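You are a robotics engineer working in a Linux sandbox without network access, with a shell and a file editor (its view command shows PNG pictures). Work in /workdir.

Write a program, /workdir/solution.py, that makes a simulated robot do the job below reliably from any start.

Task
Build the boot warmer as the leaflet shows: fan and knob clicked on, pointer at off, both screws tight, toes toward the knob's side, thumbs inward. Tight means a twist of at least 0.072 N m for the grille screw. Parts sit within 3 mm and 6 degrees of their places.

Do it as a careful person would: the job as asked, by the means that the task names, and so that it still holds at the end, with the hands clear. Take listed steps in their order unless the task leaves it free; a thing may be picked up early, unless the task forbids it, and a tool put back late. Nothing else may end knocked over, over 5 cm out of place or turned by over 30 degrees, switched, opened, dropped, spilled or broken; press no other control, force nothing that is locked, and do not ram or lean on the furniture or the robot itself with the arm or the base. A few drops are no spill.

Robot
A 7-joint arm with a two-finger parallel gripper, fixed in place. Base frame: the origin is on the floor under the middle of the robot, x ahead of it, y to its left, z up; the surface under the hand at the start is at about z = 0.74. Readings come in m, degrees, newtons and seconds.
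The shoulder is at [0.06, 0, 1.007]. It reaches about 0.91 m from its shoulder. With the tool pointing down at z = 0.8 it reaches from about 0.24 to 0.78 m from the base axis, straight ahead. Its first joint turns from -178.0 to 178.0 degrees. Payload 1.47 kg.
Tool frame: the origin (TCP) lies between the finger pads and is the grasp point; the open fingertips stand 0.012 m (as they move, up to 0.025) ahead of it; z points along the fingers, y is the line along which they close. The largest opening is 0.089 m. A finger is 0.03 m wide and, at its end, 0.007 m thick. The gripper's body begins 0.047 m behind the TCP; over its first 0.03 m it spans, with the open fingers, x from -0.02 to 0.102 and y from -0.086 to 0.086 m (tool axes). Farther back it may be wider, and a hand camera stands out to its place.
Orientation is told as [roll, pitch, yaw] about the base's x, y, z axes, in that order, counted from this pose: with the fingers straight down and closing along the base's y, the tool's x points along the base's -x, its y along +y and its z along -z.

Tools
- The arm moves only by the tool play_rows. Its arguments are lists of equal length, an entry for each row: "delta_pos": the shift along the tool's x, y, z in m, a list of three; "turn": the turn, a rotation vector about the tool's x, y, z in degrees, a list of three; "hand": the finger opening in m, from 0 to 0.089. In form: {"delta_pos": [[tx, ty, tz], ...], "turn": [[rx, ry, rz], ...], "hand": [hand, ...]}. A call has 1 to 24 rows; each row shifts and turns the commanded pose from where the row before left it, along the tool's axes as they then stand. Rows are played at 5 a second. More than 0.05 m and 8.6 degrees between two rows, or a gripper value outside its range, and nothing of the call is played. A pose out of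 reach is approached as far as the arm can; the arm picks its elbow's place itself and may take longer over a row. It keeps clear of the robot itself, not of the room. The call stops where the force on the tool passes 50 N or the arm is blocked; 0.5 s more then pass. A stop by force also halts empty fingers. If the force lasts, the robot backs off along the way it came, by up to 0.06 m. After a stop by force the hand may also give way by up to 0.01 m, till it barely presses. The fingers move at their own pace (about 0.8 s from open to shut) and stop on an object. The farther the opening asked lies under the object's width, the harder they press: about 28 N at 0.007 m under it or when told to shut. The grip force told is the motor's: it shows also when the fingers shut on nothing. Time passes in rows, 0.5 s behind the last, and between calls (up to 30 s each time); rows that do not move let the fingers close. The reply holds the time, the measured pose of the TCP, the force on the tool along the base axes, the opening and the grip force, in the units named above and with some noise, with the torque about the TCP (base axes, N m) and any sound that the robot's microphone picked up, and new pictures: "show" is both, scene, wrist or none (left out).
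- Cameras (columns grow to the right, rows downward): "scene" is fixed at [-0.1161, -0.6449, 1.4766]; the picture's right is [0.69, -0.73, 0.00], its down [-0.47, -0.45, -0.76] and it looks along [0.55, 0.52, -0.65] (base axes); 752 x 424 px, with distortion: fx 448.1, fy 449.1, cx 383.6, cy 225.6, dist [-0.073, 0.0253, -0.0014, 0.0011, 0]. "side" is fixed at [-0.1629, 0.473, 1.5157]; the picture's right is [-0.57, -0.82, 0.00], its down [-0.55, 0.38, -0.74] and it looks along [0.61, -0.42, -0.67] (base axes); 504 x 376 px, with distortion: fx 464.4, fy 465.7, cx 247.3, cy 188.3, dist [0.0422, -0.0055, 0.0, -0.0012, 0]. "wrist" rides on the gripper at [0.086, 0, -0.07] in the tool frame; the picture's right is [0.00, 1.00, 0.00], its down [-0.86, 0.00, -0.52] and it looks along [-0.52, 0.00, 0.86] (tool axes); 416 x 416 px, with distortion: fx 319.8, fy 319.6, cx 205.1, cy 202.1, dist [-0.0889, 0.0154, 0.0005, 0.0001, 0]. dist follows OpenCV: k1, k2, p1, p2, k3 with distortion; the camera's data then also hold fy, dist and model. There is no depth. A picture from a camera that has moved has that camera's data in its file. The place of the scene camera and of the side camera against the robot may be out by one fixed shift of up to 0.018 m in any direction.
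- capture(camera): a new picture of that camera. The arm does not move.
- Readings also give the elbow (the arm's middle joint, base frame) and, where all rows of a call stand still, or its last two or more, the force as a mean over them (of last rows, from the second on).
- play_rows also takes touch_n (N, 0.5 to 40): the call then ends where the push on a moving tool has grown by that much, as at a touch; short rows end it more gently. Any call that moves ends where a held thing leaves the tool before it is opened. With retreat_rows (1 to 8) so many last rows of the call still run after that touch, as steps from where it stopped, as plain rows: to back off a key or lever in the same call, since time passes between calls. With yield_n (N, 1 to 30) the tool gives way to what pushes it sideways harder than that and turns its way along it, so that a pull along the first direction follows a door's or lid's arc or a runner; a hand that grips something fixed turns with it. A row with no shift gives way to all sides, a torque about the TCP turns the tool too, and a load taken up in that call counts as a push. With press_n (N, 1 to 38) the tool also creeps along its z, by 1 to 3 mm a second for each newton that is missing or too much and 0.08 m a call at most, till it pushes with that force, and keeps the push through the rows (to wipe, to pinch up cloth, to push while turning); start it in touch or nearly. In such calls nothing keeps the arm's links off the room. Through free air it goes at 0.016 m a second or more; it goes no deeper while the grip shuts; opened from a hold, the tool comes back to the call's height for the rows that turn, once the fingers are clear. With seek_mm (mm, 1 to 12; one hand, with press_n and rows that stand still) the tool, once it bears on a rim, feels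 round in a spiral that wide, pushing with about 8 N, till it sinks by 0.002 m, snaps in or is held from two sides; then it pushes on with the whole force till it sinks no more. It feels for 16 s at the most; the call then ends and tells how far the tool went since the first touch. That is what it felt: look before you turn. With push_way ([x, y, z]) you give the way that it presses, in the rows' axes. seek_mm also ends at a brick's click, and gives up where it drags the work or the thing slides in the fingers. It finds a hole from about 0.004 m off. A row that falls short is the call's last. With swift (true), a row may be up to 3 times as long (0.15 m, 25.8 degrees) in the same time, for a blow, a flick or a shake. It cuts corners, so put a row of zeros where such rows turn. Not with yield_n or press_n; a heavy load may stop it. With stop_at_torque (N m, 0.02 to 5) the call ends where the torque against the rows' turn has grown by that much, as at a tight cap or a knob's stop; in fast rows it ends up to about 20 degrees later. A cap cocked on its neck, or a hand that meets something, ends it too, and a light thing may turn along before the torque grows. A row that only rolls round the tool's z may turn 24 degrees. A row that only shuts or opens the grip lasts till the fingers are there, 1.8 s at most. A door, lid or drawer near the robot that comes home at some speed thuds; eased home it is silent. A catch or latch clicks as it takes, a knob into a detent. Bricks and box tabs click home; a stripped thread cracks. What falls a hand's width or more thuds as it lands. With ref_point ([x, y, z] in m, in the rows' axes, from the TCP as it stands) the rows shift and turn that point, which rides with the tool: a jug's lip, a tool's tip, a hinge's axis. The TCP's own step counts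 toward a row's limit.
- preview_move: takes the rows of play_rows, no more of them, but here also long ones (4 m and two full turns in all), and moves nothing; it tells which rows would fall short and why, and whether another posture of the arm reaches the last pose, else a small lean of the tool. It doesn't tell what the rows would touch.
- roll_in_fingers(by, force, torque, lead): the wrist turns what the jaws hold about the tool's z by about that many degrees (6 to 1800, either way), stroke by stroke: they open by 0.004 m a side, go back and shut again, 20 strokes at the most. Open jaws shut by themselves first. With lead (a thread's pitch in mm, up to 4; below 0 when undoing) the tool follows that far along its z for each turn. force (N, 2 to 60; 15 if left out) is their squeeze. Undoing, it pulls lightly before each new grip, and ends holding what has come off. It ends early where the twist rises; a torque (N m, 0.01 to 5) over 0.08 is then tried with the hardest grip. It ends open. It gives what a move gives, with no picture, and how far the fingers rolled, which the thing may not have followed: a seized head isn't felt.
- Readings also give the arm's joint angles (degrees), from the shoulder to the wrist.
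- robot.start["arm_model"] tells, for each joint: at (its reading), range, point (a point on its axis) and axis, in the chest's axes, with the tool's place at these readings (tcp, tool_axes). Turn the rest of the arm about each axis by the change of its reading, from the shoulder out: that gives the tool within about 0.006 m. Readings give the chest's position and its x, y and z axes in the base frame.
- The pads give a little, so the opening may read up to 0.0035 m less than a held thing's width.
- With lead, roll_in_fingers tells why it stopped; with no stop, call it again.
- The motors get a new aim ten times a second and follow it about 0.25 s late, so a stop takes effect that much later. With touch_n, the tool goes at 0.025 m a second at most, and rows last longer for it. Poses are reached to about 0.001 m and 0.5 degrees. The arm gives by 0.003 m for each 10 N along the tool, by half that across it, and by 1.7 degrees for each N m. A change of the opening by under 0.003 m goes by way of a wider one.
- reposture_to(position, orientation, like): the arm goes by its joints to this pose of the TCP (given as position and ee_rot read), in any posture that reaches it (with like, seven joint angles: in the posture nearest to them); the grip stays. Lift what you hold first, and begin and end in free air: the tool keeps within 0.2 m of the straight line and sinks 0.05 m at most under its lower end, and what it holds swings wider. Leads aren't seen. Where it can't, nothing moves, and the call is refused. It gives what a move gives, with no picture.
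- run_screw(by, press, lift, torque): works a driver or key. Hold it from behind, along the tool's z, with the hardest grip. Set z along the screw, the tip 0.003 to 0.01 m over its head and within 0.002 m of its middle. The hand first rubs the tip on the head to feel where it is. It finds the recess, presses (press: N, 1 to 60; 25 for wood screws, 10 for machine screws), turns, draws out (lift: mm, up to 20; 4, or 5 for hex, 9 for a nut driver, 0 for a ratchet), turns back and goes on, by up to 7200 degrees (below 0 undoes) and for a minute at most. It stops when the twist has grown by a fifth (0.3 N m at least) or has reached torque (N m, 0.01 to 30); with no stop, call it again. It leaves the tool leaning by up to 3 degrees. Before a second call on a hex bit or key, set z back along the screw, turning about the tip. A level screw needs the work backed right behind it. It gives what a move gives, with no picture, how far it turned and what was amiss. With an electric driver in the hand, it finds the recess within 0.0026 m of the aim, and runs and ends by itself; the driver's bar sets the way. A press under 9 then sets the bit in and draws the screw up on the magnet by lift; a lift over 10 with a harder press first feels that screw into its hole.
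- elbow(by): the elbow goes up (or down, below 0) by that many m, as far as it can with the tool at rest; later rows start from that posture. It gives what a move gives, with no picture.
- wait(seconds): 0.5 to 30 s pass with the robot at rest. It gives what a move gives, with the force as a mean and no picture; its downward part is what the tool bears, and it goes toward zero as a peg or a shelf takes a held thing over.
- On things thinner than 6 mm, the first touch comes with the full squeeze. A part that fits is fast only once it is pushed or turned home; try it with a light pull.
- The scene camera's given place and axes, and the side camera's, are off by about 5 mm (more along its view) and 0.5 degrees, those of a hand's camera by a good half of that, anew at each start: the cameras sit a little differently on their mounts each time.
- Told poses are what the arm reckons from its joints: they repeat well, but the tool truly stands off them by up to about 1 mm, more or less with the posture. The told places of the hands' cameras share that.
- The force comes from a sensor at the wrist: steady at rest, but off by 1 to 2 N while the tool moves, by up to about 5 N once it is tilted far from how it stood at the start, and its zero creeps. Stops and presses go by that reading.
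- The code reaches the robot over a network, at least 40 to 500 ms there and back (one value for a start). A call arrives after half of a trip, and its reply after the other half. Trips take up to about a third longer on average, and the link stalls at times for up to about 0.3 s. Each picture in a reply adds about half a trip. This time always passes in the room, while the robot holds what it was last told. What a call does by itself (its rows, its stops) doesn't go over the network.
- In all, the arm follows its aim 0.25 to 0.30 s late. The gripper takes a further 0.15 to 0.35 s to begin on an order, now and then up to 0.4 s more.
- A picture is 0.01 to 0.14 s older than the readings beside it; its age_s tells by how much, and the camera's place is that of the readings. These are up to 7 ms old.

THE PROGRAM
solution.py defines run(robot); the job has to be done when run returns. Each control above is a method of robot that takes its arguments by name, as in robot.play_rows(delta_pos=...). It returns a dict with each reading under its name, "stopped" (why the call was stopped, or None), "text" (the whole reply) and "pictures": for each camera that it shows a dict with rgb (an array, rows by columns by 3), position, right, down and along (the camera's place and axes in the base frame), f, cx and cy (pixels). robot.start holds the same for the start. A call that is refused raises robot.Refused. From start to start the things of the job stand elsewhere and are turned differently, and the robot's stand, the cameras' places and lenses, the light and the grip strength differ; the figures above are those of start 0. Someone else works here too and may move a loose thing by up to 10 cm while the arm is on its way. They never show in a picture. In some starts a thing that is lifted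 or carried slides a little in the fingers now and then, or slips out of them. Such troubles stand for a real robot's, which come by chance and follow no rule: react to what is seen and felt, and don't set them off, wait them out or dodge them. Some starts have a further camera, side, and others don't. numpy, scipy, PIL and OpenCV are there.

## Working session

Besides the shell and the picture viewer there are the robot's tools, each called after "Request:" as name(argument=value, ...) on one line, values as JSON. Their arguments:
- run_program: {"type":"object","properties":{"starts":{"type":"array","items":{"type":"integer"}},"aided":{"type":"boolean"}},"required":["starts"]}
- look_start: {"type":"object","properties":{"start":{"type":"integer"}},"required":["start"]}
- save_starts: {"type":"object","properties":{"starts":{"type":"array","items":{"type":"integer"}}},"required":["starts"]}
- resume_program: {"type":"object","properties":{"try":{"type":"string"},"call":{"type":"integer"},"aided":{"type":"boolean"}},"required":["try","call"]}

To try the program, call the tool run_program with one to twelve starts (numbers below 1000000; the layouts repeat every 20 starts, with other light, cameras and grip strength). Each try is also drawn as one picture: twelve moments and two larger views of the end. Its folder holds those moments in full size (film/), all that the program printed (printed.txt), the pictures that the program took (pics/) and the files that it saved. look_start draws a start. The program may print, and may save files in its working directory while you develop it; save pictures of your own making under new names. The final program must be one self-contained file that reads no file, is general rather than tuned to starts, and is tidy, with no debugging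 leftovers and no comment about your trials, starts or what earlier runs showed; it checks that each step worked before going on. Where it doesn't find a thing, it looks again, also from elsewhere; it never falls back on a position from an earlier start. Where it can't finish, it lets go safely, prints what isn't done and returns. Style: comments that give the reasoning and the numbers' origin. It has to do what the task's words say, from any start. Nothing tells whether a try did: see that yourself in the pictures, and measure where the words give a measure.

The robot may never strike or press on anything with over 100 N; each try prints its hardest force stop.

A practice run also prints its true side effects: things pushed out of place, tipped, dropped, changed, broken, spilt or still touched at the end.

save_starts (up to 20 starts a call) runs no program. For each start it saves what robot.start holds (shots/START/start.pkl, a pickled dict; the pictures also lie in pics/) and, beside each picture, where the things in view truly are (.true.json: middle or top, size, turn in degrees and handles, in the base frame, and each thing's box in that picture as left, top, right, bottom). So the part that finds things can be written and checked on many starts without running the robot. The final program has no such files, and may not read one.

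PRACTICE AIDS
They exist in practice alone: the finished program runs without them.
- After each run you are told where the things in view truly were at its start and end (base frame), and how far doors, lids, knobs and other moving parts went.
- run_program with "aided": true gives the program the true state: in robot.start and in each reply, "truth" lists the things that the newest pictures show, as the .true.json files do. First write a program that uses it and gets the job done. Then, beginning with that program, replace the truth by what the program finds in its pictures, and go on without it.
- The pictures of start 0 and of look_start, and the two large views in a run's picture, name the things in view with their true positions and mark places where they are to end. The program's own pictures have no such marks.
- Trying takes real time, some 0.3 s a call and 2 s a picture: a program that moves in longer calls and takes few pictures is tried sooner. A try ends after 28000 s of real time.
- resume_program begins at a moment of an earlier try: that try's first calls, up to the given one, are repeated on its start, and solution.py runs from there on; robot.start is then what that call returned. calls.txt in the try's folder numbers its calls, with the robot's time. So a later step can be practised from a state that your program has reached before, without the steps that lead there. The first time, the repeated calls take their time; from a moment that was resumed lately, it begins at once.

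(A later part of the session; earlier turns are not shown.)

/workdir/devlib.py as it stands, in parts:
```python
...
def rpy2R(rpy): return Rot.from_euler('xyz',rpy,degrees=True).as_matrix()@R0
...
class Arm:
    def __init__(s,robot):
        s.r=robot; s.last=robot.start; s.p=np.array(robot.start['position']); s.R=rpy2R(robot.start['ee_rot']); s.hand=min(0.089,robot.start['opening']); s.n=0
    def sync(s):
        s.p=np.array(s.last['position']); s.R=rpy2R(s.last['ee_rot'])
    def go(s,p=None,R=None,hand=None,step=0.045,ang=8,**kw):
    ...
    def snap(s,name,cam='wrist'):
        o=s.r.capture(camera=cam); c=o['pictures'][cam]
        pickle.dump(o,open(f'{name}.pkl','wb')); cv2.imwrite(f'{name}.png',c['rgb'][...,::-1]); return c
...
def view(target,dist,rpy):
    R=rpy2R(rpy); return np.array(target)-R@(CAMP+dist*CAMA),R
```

```bash
cd /workdir; cat > solution.py <<'E'
import sys; sys.path.insert(0,'/workdir')
from devlib import *
def run(robot):
    a=Arm(robot)
    o=a.go([0.5,0,1.05],rpy2R([0,0,0]))
    n=0
    for s in (0.215,0.125,0.045):
        for y in (0.17,0.09,0.01,-0.07,-0.14):
            t=np.array([0.711-0.045*(y-0.016)+0.5*s,y,0.74+0.866*s])
            t=t+np.array([0.5,0,0.866])*0.025
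            p,R=view(t,0.14,[0,-27,2.5])
            if s<0.05: p,R=view(t,0.15,[0,-5,2.5])
            o=a.go(p,R)
            a.snap(f'leaf{n}'); n+=1
    a.go(a.p+[-0.1,0,0.2])
    a.go([0.45,0,1.0],rpy2R([0,0,0]))
    print(robot.reposture_to(position=[0.45,-0.3,1.0],orientation=[0,0,-90],like=[-37,0,0,105,0,75,60])['text'])
    a.last=robot.wait(seconds=0.5); a.sync()
    yaw=-90
    T=dict(base=(0.54,-0.04,0.79),filt=(0.338,-0.38,0.748),grille=(0.382,-0.262,0.752),fan=(0.435,-0.505,0.752),knob=(0.356,-0.523,0.75),block=(0.445,-0.377,0.75),s1=(0.52,-0.352,0.75),s2=(0.595,-0.372,0.75),glove=(0.511,-0.255,0.775),drv=(0.324,-0.06,0.755),tip=(0.314,0.06,0.75))
    for k,t in T.items():
        az=np.degrees(np.arctan2(t[1],t[0]-0.06))
        ys=[az-40,az-110,az-180,az-250,az-320]
        if abs(ys[0]-yaw)>abs(ys[-1]-yaw): ys=ys[::-1]
        for i,y in enumerate(ys):
            d=0.25 if k=='base' else (0.26 if k in('drv','tip') else 0.18)
            p,R=view(t,d,[0,0,y])
            a.go([a.p[0],a.p[1],0.9]) if i==0 else None
            nn=int(np.ceil(abs(y-yaw)/120))
            for j in range(1,nn+1):
                a.go([p[0],p[1],0.9 if i==0 else p[2]],rpy2R([0,0,yaw+(y-yaw)*j/nn]))
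            yaw=y
            o=a.go(p,R); a.snap(f'{k}{i}')
            print(k,i,np.round(p,3),o['position'],o['ee_rot'],o['joint angles'])
E
```

```text
(no output)
```

Request:
run_program(starts=[0], aided=true)

```text
start 0: the program ran to its end; ended at 233 s after 211 calls; force stops 0; side effects: none; picture: runs/004_start0/film.png
truly, at the start (base frame, m): filter pad middle [0.338, -0.38, 0.748], turned 76.0 degrees; fan grille middle [0.382, -0.262, 0.752], turned -107.0 degrees; scent pod middle [0.359, 0.294, 0.758], turned 134.0 degrees; boot tube middle [0.306, 0.187, 0.795], turned 103.0 degrees; drip collar middle [0.575, 0.331, 0.746], turned -77.0 degrees; boot nozzle middle [0.563, 0.184, 0.77], turned -45.0 degrees; glove tube middle [0.353, 0.351, 0.772], turned 153.0 degrees; glove nozzle middle [0.511, -0.255, 0.775], turned 150.0 degrees; scent pod middle [0.397, 0.423, 0.758], turned 121.0 degrees; boot tube middle [0.382, 0.086, 0.795], turned -9.0 degrees; drip collar middle [0.419, 0.2, 0.746], turned 31.0 degrees; boot nozzle middle [0.678, 0.398, 0.77], turned -114.0 degrees; glove tube middle [0.6, 0.26, 0.772], turned -13.0 degrees; glove nozzle middle [0.723, -0.33, 0.775], turned -73.0 degrees; fan wheel middle [0.435, -0.505, 0.752], turned 93.0 degrees; grille screw middle [0.595, -0.372, 0.75], turned -135.0 degrees
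truly, at the end (base frame, m): filter pad middle [0.338, -0.38, 0.748], turned 76.0 degrees; fan grille middle [0.382, -0.262, 0.752], turned -107.0 degrees; scent pod middle [0.359, 0.294, 0.758], turned 134.0 degrees; boot tube middle [0.306, 0.187, 0.795], turned 103.0 degrees; drip collar middle [0.575, 0.331, 0.746], turned -77.0 degrees; boot nozzle middle [0.563, 0.184, 0.77], turned -45.0 degrees; glove tube middle [0.353, 0.351, 0.772], turned 153.0 degrees; glove nozzle middle [0.511, -0.255, 0.775], turned 150.0 degrees; scent pod middle [0.397, 0.423, 0.758], turned 121.0 degrees; boot tube middle [0.382, 0.086, 0.795], turned -9.0 degrees; drip collar middle [0.419, 0.2, 0.746], turned 31.0 degrees; boot nozzle middle [0.678, 0.398, 0.77], turned -114.0 degrees; glove tube middle [0.6, 0.26, 0.772], turned -13.0 degrees; glove nozzle middle [0.723, -0.33, 0.775], turned -73.0 degrees; fan wheel middle [0.435, -0.505, 0.752], turned 93.0 degrees; grille screw middle [0.595, -0.372, 0.75], turned -135.0 degrees
] [0.5128, -0.3532, 0.8339] [0.0, -0.2, 2.6] [98.0, -42.4, -125.7, 99.4, -39.5, 59.3, 164.0]
s2 0 [ 0.588 -0.373  0.834] [0.5885, -0.3725, 0.8349] [-0.1, 0.0, 5.1] [112.6, -54.4, -129.2, 76.0, -42.5, 69.0, 161.2]
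s2 1 [ 0.593 -0.379  0.834] [0.5928, -0.3788, 0.8345] [-0.1, -0.2, 75.3] [109.6, -61.0, -119.8, 72.4, -51.7, 74.4, 93.4]
s2 2 [ 0.601 -0.376  0.834] [0.6, -0.3763, 0.8347] [0.0, 0.1, 145.2] [108.9, -66.1, -112.4, 70.0, -59.4, 79.0, 25.8]
s2 3 [ 0.601 -0.368  0.834] [0.6007, -0.3686, 0.8342] [0.0, 0.3, -144.8] [107.1, -69.8, -106.1, 71.0, -65.3, 82.2, -41.6]
s2 4 [ 0.593 -0.365  0.834] [0.5921, -0.3659, 0.834] [0.4, -0.2, -75.0] [103.9, -72.4, -100.9, 74.5, -70.2, 84.2, -109.2]
glove 0 [ 0.509 -0.248  0.859] [0.5078, -0.2489, 0.8583] [-0.1, -0.1, -69.6] [83.8, -64.4, -91.1, 110.9, -66.4, 80.3, -98.0]
glove 1 [ 0.516 -0.25   0.859] [0.5152, -0.2511, 0.8593] [0.0, 0.2, -139.3] [85.7, -56.9, -96.5, 109.7, -59.8, 74.0, -31.5]
glove 2 [ 0.517 -0.258  0.859] [0.516, -0.2589, 0.8593] [-0.3, 0.2, 150.7] [87.6, -47.4, -103.8, 109.9, -51.0, 66.4, 33.0]
glove 3 [ 0.51  -0.262  0.859] [0.5094, -0.2629, 0.8589] [0.0, 0.1, 80.6] [91.5, -36.0, -113.3, 111.9, -39.3, 58.8, 95.8]
glove 4 [ 0.504 -0.256  0.859] [0.5036, -0.2574, 0.8591] [0.0, 0.0, 10.6] [98.5, -26.4, -123.8, 114.8, -27.5, 53.1, 158.5]
drv 0 [ 0.281 -0.082  0.908] [0.28, -0.0823, 0.9065] [-0.2, -0.2, 27.4] [18.0, -57.7, -36.1, 163.5, -31.8, 71.2, 160.4]
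drv 1 [ 0.33  -0.108  0.908] [0.3291, -0.1089, 0.9067] [-0.1, -0.2, 97.1] [39.0, -56.6, -54.6, 153.1, -44.9, 74.1, 99.4]
drv 2 [ 0.371 -0.071  0.908] [0.3701, -0.0712, 0.9069] [0.0, 0.2, 167.3] [60.2, -62.1, -62.1, 147.4, -52.6, 79.9, 44.1]
drv 3 [ 0.35  -0.019  0.908] [0.3497, -0.0198, 0.907] [0.1, 0.1, -122.9] [70.6, -74.6, -59.9, 151.0, -56.6, 90.1, -11.3]
drv 4 [ 0.295 -0.021  0.908] [0.2937, -0.0222, 0.9063] [0.1, 0.0, -52.7] [70.0, -94.0, -54.2, 158.4, -57.5, 106.2, -75.4]
tip 0 [0.271 0.082 0.903] [0.2696, 0.0816, 0.9013] [-0.1, -0.1, -26.8] [89.7, -88.5, -53.2, 161.2, -54.4, 99.7, -78.7]
tip 1 [0.32  0.108 0.903] [0.319, 0.1076, 0.9014] [0.2, -0.3, -96.4] [89.7, -67.1, -57.6, 154.2, -52.0, 82.4, -15.7]
tip 2 [0.361 0.071 0.903] [0.3597, 0.0711, 0.9018] [0.2, 0.1, -166.5] [78.0, -53.8, -58.1, 150.7, -46.3, 72.1, 38.7]
tip 3 [0.341 0.02  0.903] [0.3398, 0.019, 0.9021] [0.0, 0.4, 123.6] [55.0, -50.3, -47.6, 156.4, -38.3, 67.8, 92.9]
tip 4 [0.285 0.021 0.903] [0.284, 0.0209, 0.9016] [-0.3, 0.0, 53.5] [34.0, -55.8, -27.8, 166.2, -24.9, 68.1, 153.8]
```

```bash
cd /workdir; cat > mont.py <<'E'
import cv2,numpy as np,sys
def mont(ims,cols,out,labels=None):
    h=max(i.shape[0] for i in ims); w=max(i.shape[1] for i in ims)
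    rows=-(-len(ims)//cols); M=np.zeros((rows*h,cols*w,3),np.uint8)
    for k,i in enumerate(ims):
        i=np.ascontiguousarray(i)
        if labels: cv2.putText(i,str(labels[k]),(3,14),0,0.45,(0,255,0),1)
        M[k//cols*h:k//cols*h+i.shape[0],k%cols*w:k%cols*w+i.shape[1]]=i
    cv2.imwrite(out,M)
def gam(i,g=0.6): return (255*(i/255.)**g).astype(np.uint8)
E
python3 -c "
from mont import *
d='runs/004_start0/'
ims=[gam(cv2.rotate(cv2.imread(d+f'leaf{i}.png'),cv2.ROTATE_180),0.7)[90:330,70:350] for i in range(15)]
ims=[cv2.resize(i,None,fx=1.3,fy=1.3,interpolation=cv2.INTER_CUBIC) for i in ims]
mont(ims,5,'v/a.png')
ims=[gam(cv2.imread(d+f'{k}{i}.png'),0.7)[102:302,105:305] for k in ['fan','knob','grille','s2','glove'] for i in range(5)]
ims=[cv2.resize(i,None,fx=1.6,fy=1.6,interpolation=cv2.INTER_CUBIC) for i in ims]
mont(ims,5,'v/b.png')
"
```

```text
(no output)
```

View /workdir/v/a.png

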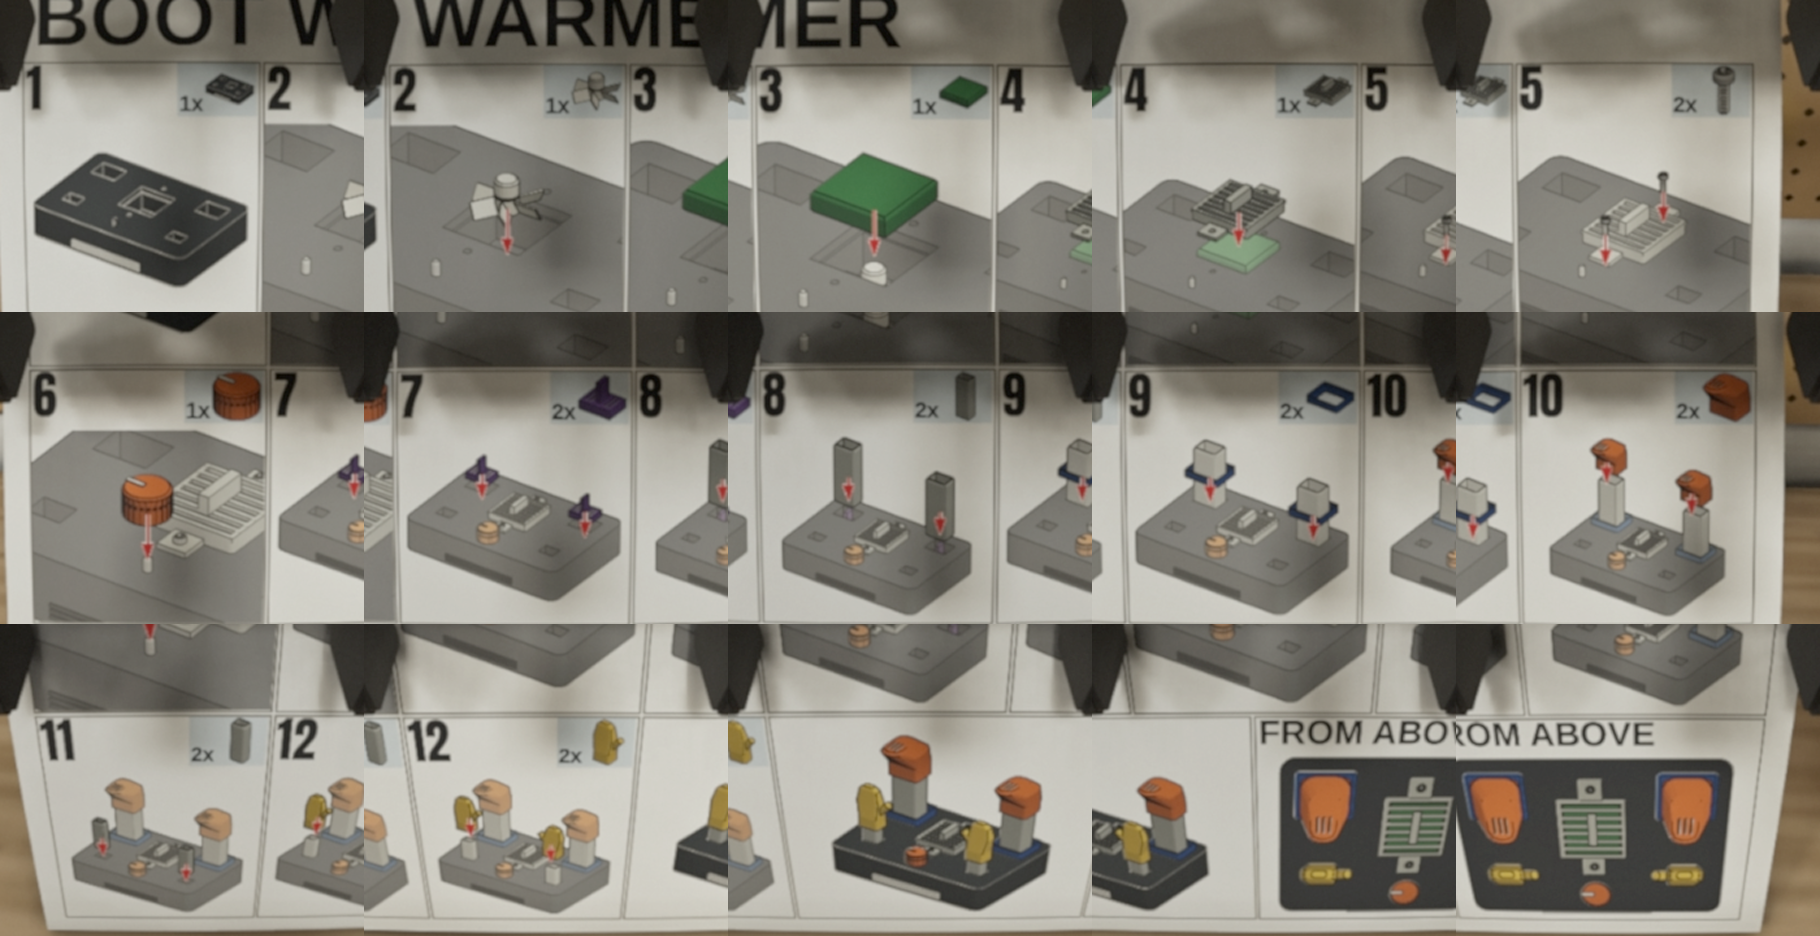

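View /workdir/v/b.png

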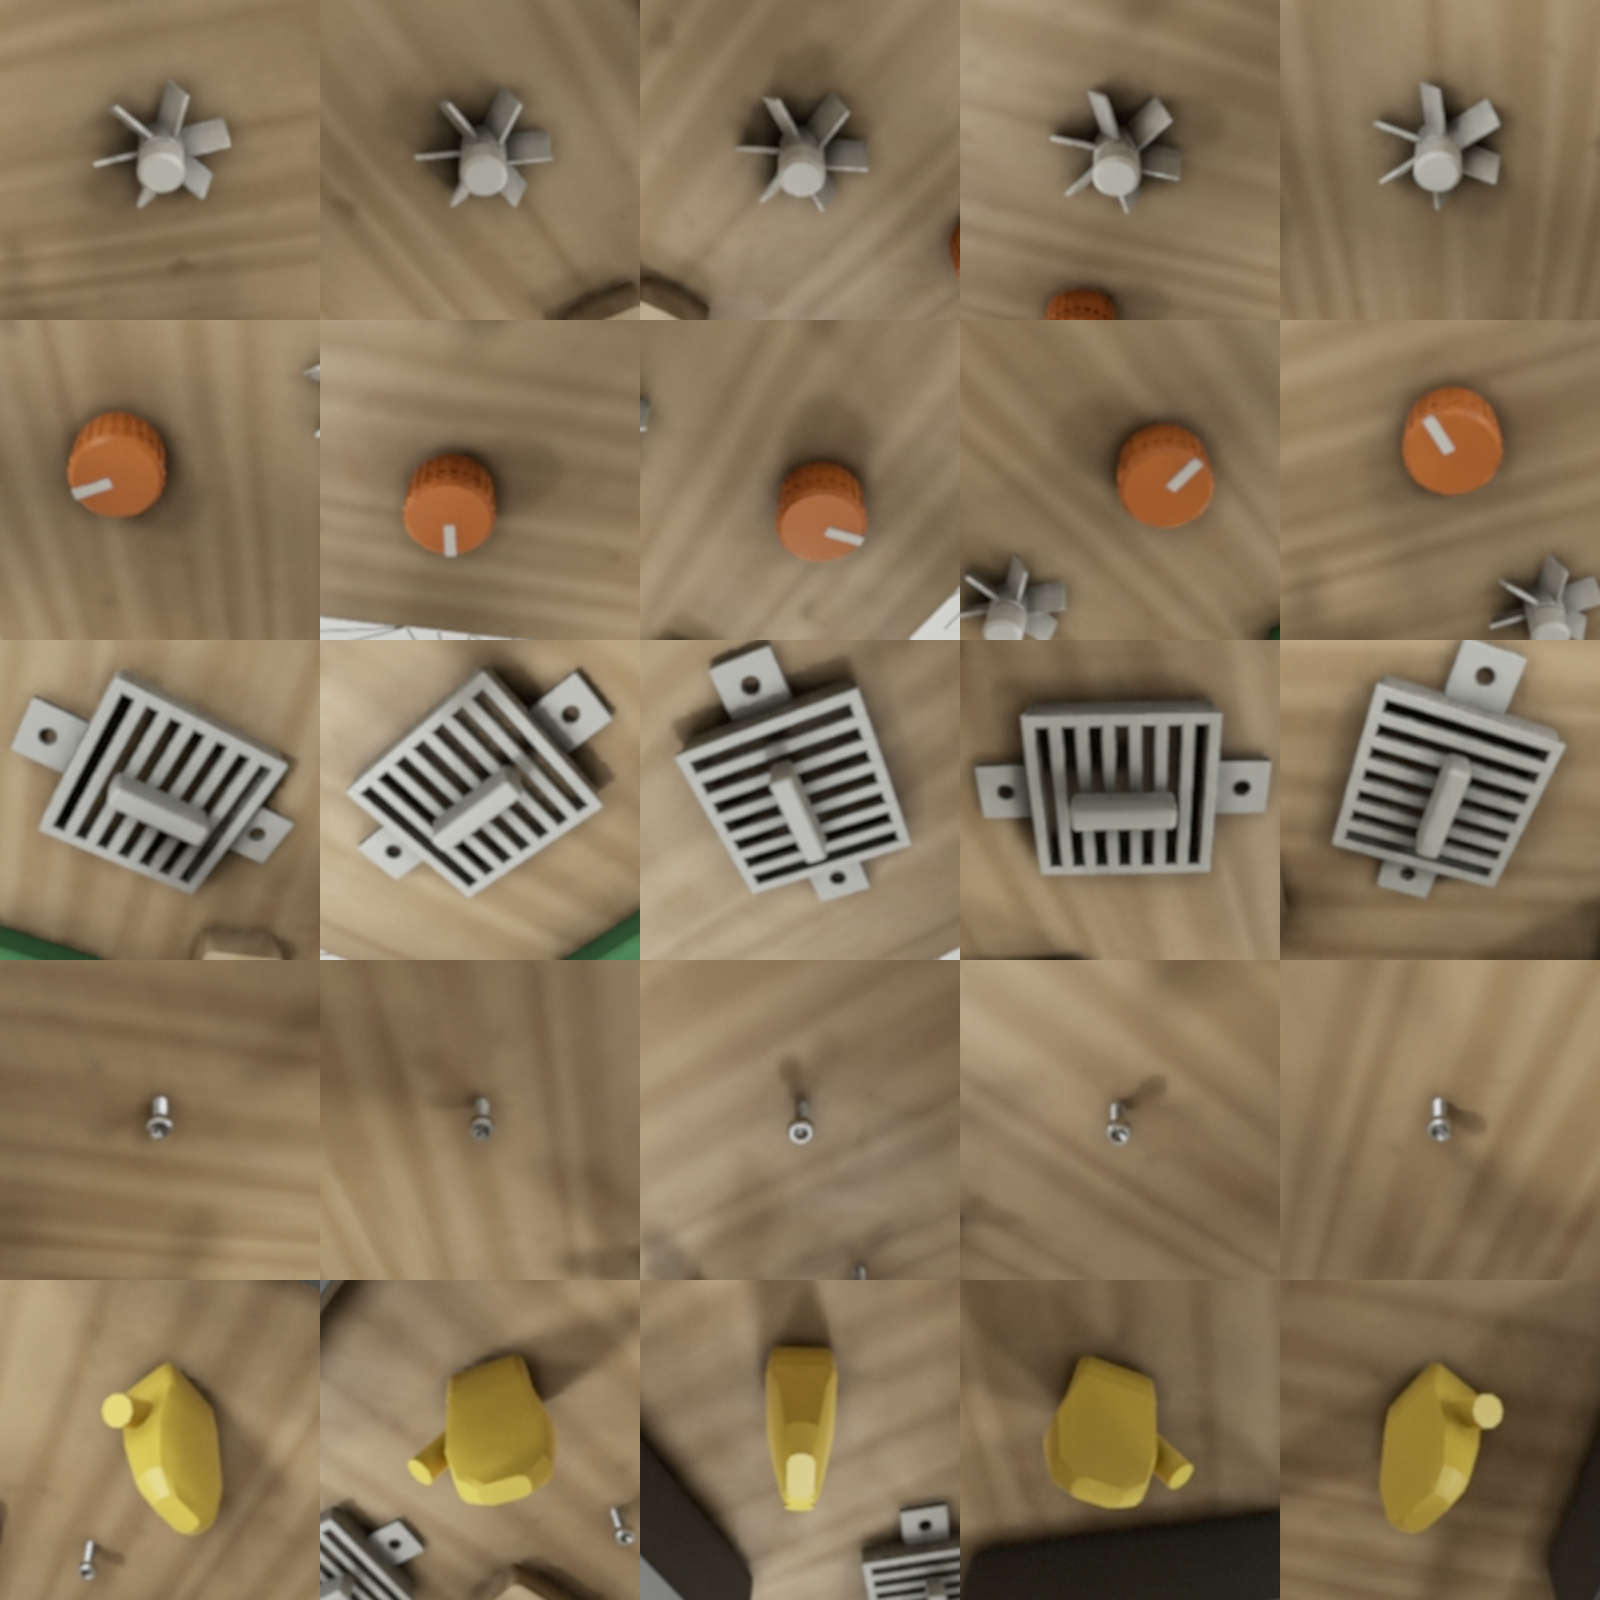

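```bash
cd /workdir; python3 -c "
from mont import *
d='runs/004_start0/'
ims=[gam(cv2.imread(d+f'{k}{i}.png'),0.55) for k in ['base','drv','tip','block'] for i in range(4)]
mont(ims,4,'v/b.png')
"
```

```text
(no output)
```

View /workdir/v/b.png

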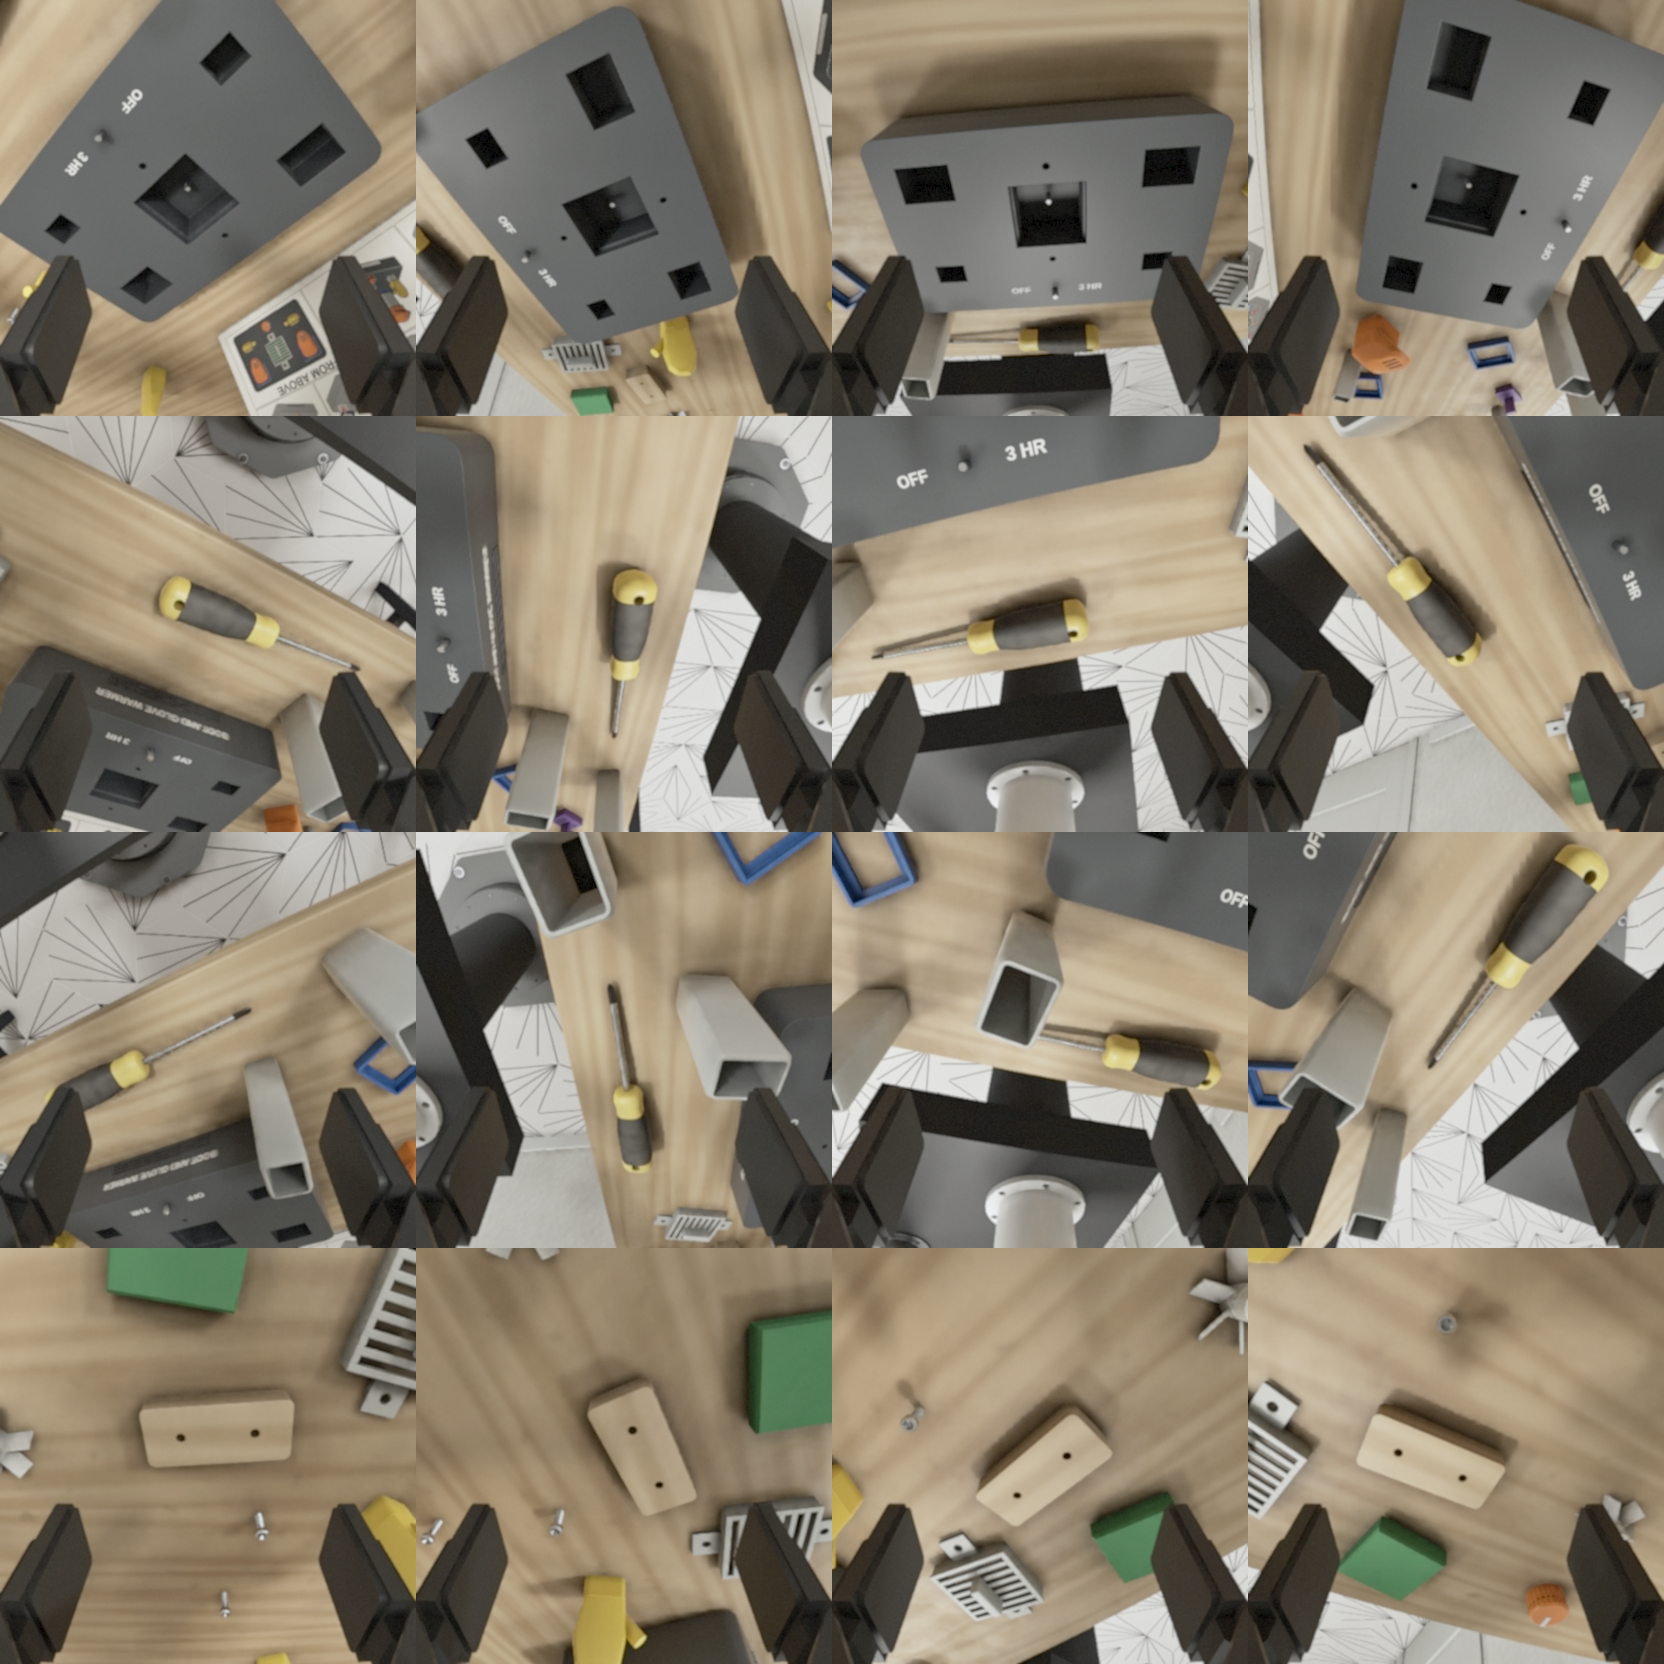

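```bash
cd /workdir; cat > solution.py <<'E'
import sys; sys.path.insert(0,'/workdir')
from devlib import *
def run(robot):
    a=Arm(robot)
    a.go([0.45,0.25,1.0],rpy2R([0,0,60]))
    yaw=60
    T=dict(pod=(0.397,0.423,0.755,0.16,0),collar=(0.575,0.331,0.746,0.18,0),boot=(0.563,0.184,0.77,0.2,0),gtube=(0.6,0.26,0.79,0.18,0),btube=(0.382,0.086,0.82,0.2,0),
      pock=(0.54,-0.03,0.78,0.17,0),shaft=(0.47,-0.03,0.79,0.14,0),sock=(0.57,-0.15,0.78,0.15,12),gsock=(0.48,-0.15,0.78,0.15,12),bootlow=(0.563,0.184,0.77,0.3,-25),glovelow=(0.511,-0.255,0.775,0.22,-28),grillelow=(0.382,-0.262,0.752,0.2,-28),fanlow=(0.435,-0.505,0.752,0.2,-28),podlow=(0.397,0.423,0.755,0.24,-25))
    for k,t in T.items():
        d,pit=t[3:]; t=t[:3]
        az=np.degrees(np.arctan2(t[1],t[0]-0.06))
        ys=[az+40,az+96,az+152,az+208,az+264,az+320]
        if abs(ys[0]-yaw)>abs(ys[-1]-yaw): ys=ys[::-1]
        for i,y in enumerate(ys):
            p,R=view(t,d,[0,pit,y])
            if pit<0 and k in('bootlow','glovelow') and p[0]>t[0]+0.03: continue
            a.go([a.p[0],a.p[1],0.92]) if i==0 or pit<0 else None
            nn=max(1,int(np.ceil(abs(y-yaw)/120)))
            for j in range(1,nn+1):
                a.go([p[0],p[1],0.92 if i==0 or pit<0 else p[2]],rpy2R([0,pit,yaw+(y-yaw)*j/nn]))
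            yaw=y
            a.go(p,R); o=robot.wait(seconds=0.5); a.snap(f'{k}{i}')
            if np.linalg.norm(p-o['position'])>0.003: print(k,i,np.round(p,3),o['position'],o['ee_rot'],o['joint angles'])
E
```

```text
(no output)
```

Request:
run_program(starts=[0], aided=true)

```text
start 0: the program ran to its end; ended at 357 s after 348 calls; force stops 1, the hardest at 50 N; side effects: none; picture: runs/005_start0/film.png
truly, at the start (base frame, m): filter pad middle [0.338, -0.38, 0.748], turned 76.0 degrees; fan grille middle [0.382, -0.262, 0.752], turned -107.0 degrees; scent pod middle [0.359, 0.294, 0.758], turned 134.0 degrees; boot tube middle [0.306, 0.187, 0.795], turned 103.0 degrees; drip collar middle [0.575, 0.331, 0.746], turned -77.0 degrees; boot nozzle middle [0.563, 0.184, 0.77], turned -45.0 degrees; glove tube middle [0.353, 0.351, 0.772], turned 153.0 degrees; glove nozzle middle [0.511, -0.255, 0.775], turned 150.0 degrees; scent pod middle [0.397, 0.423, 0.758], turned 121.0 degrees; boot tube middle [0.382, 0.086, 0.795], turned -9.0 degrees; drip collar middle [0.419, 0.2, 0.746], turned 31.0 degrees; boot nozzle middle [0.678, 0.398, 0.77], turned -114.0 degrees; glove tube middle [0.6, 0.26, 0.772], turned -13.0 degrees; glove nozzle middle [0.723, -0.33, 0.775], turned -73.0 degrees; fan wheel middle [0.435, -0.505, 0.752], turned 93.0 degrees; grille screw middle [0.595, -0.372, 0.75], turned -135.0 degrees
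truly, at the end (base frame, m): filter pad middle [0.338, -0.38, 0.748], turned 76.0 degrees; fan grille middle [0.382, -0.262, 0.752], turned -107.0 degrees; scent pod middle [0.359, 0.294, 0.758], turned 134.0 degrees; boot tube middle [0.299, 0.187, 0.795], turned 89.0 degrees; drip collar middle [0.575, 0.331, 0.746], turned -77.0 degrees; boot nozzle middle [0.563, 0.184, 0.77], turned -45.0 degrees; glove tube middle [0.353, 0.351, 0.772], turned 153.0 degrees; glove nozzle middle [0.511, -0.255, 0.775], turned 150.0 degrees; scent pod middle [0.397, 0.423, 0.758], turned 121.0 degrees; boot tube middle [0.341, 0.155, 0.755], turned -178.0 degrees; drip collar middle [0.422, 0.204, 0.746], turned 34.0 degrees; boot nozzle middle [0.678, 0.398, 0.77], turned -114.0 degrees; glove tube middle [0.6, 0.26, 0.772], turned -13.0 degrees; glove nozzle middle [0.723, -0.33, 0.775], turned -73.0 degrees; fan wheel middle [0.435, -0.505, 0.752], turned 93.0 degrees; grille screw middle [0.595, -0.372, 0.75], turned -135.0 degrees
.5, 47.5, -98.6, 147.0, 59.5, 60.1, 7.4]
pock 4 [ 0.54  -0.032  0.856] [0.4097, 0.0457, 0.8254] [0.2, -1.6, 79.9] [103.5, 56.5, -98.5, 146.2, 65.0, 68.0, 59.7]
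pock 5 [ 0.538 -0.031  0.856] [0.4085, 0.0466, 0.8254] [1.3, -1.0, 24.0] [102.5, 64.7, -99.1, 146.1, 69.7, 74.8, 113.0]
shaft 0 [ 0.481 -0.022  0.84 ] [0.354, 0.0678, 0.81] [1.4, -1.0, 23.5] [115.8, 72.6, -100.8, 155.8, 74.6, 79.2, 116.2]
shaft 1 [ 0.47  -0.016  0.84 ] [0.3442, 0.0762, 0.8099] [0.0, -1.8, 79.1] [120.6, 67.0, -101.9, 157.6, 71.9, 74.0, 64.0]
shaft 2 [ 0.458 -0.023  0.84 ] [0.3319, 0.0723, 0.8096] [-1.3, -0.8, 135.5] [122.6, 71.1, -102.8, 159.8, 72.9, 77.2, 7.1]
shaft 3 [ 0.458 -0.035  0.84 ] [0.3288, 0.0602, 0.8099] [-1.5, 0.4, -168.6] [121.7, 70.3, -103.5, 160.8, 72.2, 76.7, -50.8]
shaft 4 [ 0.468 -0.043  0.84 ] [0.3363, 0.0503, 0.8095] [-0.5, 1.5, -112.8] [120.3, 61.9, -104.1, 160.3, 68.5, 69.2, -106.7]
shaft 5 [ 0.48  -0.039  0.84 ] [0.3495, 0.0518, 0.809] [0.9, 1.2, -56.7] [120.0, 52.1, -104.2, 158.5, 63.6, 60.7, -159.8]
STOP stopped in row 2: the force on the tool passed its limit at 50 N (the readings are from after the stop); the commanded pose is now the measured one
sock 0 [ 0.581 -0.167  0.835] [0.4212, -0.0946, 0.8091] [1.0, 13.8, -68.5] [108.0, -6.1, -127.8, 140.8, 8.8, 44.1, -137.9]
fanlow 2 [ 0.444 -0.567  0.833] [0.4009, -0.5513, 0.8346] [0.2, -27.8, 55.5] [-44.7, 77.0, -74.5, 43.7, 87.7, 110.7, 41.1]
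fanlow 3 [ 0.492 -0.532  0.833] [0.401, -0.5503, 0.8347] [0.1, -27.8, 56.0] [-44.4, 76.9, -74.4, 44.0, 87.4, 110.7, 40.6]
fanlow 4 [ 0.489 -0.473  0.833] [0.4015, -0.55, 0.8352] [0.1, -27.8, 56.5] [-44.8, 76.9, -74.2, 43.3, 87.2, 110.8, 40.5]
fanlow 5 [ 0.439 -0.442  0.833] [0.4016, -0.5492, 0.8346] [0.0, -27.7, 57.0] [-44.5, 77.0, -74.6, 43.6, 87.4, 111.0, 40.0]
podlow 0 [0.307 0.405 0.862] [0.4023, -0.5468, 0.8634] [0.0, -27.7, 57.0] [-45.1, 74.9, -75.4, 42.1, 87.1, 113.3, 41.5]
podlow 1 [0.332 0.487 0.862] [0.3602, -0.4714, 0.8655] [2.8, -26.7, -0.2] [-2.9, 67.1, -89.4, 109.4, 92.3, 94.4, 68.2]
podlow 2 [0.414 0.513 0.862] [0.3996, -0.3948, 0.87] [2.7, -24.0, -56.0] [30.8, 81.9, -98.0, 129.8, 97.6, 75.8, 133.5]
podlow 3 [0.481 0.46  0.862] [0.4431, -0.3894, 0.871] [1.8, -22.9, -83.9] [31.7, 91.5, -99.9, 119.8, 90.0, 76.7, 175.1]
podlow 4 [0.474 0.374 0.862] [0.4443, -0.3885, 0.8977] [1.7, -22.6, -83.7] [30.6, 91.3, -103.9, 118.4, 87.9, 80.4, 175.2]
podlow 5 [0.399 0.331 0.862] [0.4448, -0.3899, 0.9252] [1.5, -22.6, -84.2] [27.0, 96.1, -110.9, 116.3, 89.5, 89.0, 175.6]
```

```bash
cd /workdir; python3 -c "
from mont import *
import os
d='runs/005_start0/'
def L(k,i,h=100,g=0.7):
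    f=d+f'{k}{i}.png'
    if not os.path.exists(f): return np.zeros((280,280,3),np.uint8)
    return cv2.resize(gam(cv2.imread(f),g)[202-h:202+h,205-h:205+h],(280,280),interpolation=cv2.INTER_CUBIC)
mont([L(k,i) for k in ['pod','collar','boot','gtube','btube'] for i in range(6)],6,'v/a.png')
mont([L(k,i,h,0.45) for k,h in [('pock',130),('shaft',70),('sock',90),('gsock',80)] for i in range(6)],6,'v/b.png')
mont([L(k,i,h,0.7) for k,h in [('bootlow',70),('glovelow',80),('grillelow',100),('fanlow',55),('podlow',50)] for i in range(6)],6,'v/c.png')
"
```

```text
(no output)
```

```bash
cd /workdir; head -12 runs/005_start0/printed.txt | cut -c1-220; sed -n 1,6p runs/005_start0/calls.txt | cut -c1-300; grep -n -i "short\|reach\|block" runs/005_start0/calls.txt | head | cut -c1-400
```

```text
pod 0 [0.397 0.426 0.822] [0.3962, 0.4227, 0.822] [-0.1, -0.1, 90.5] [171.1, -93.3, -78.9, 104.7, -90.5, 101.6, -175.1]
pod 4 [0.399 0.421 0.822] [0.3962, 0.4227, 0.822] [-0.1, -0.1, 90.5] [171.1, -93.3, -78.9, 104.7, -90.5, 101.6, -175.1]
pod 5 [0.4   0.424 0.822] [0.3962, 0.4227, 0.822] [-0.1, -0.1, 90.5] [171.1, -93.3, -78.9, 104.7, -90.5, 101.6, -175.1]
collar 0 [0.568 0.332 0.83 ] [0.4031, 0.4314, 0.8302] [-0.2, -0.1, 89.0] [172.6, -90.2, -79.9, 101.8, -88.3, 99.9, -174.6]
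collar 1 [0.572 0.337 0.83 ] [0.3978, 0.4351, 0.8298] [0.0, -0.2, 33.2] [173.0, -89.5, -80.5, 101.9, -87.7, 99.2, -118.1]
collar 2 [0.578 0.337 0.83 ] [0.3968, 0.4412, 0.8297] [-0.1, -0.2, -23.0] [174.3, -88.6, -81.1, 100.6, -87.1, 98.7, -61.9]
collar 3 [0.582 0.332 0.83 ] [0.4022, 0.4457, 0.83] [0.1, 0.0, -79.1] [175.1, -88.5, -81.2, 99.0, -87.3, 98.4, -6.5]
collar 4 [0.579 0.325 0.83 ] [0.408, 0.4436, 0.8301] [-0.1, 0.2, -134.8] [174.6, -88.0, -81.6, 98.6, -86.9, 97.8, 48.3]
collar 5 [0.573 0.324 0.83 ] [0.4106, 0.4376, 0.8299] [0.0, 0.3, 169.3] [173.5, -87.1, -82.3, 99.4, -86.2, 97.1, 104.0]
boot 0 [0.554 0.169 0.871] [0.4572, 0.4361, 0.8714] [-0.2, 0.0, 165.2] [174.9, -66.1, -96.1, 90.3, -66.0, 84.1, 97.6]
boot 1 [0.571 0.168 0.871] [0.4564, 0.4406, 0.8709] [-0.2, 0.0, -177.8] [175.4, -73.6, -89.3, 89.1, -73.6, 90.7, 82.6]
boot 2 [0.58  0.182 0.871] [0.4573, 0.4413, 0.8721] [-0.4, 0.2, -172.6] [175.5, -73.7, -89.1, 89.0, -73.9, 90.7, 77.4]
1 2.2 s play_rows
2 3.3 s play_rows
3 5.7 s play_rows
4 7.8 s play_rows
5 8.9 s wait
6 9.1 s capture
```

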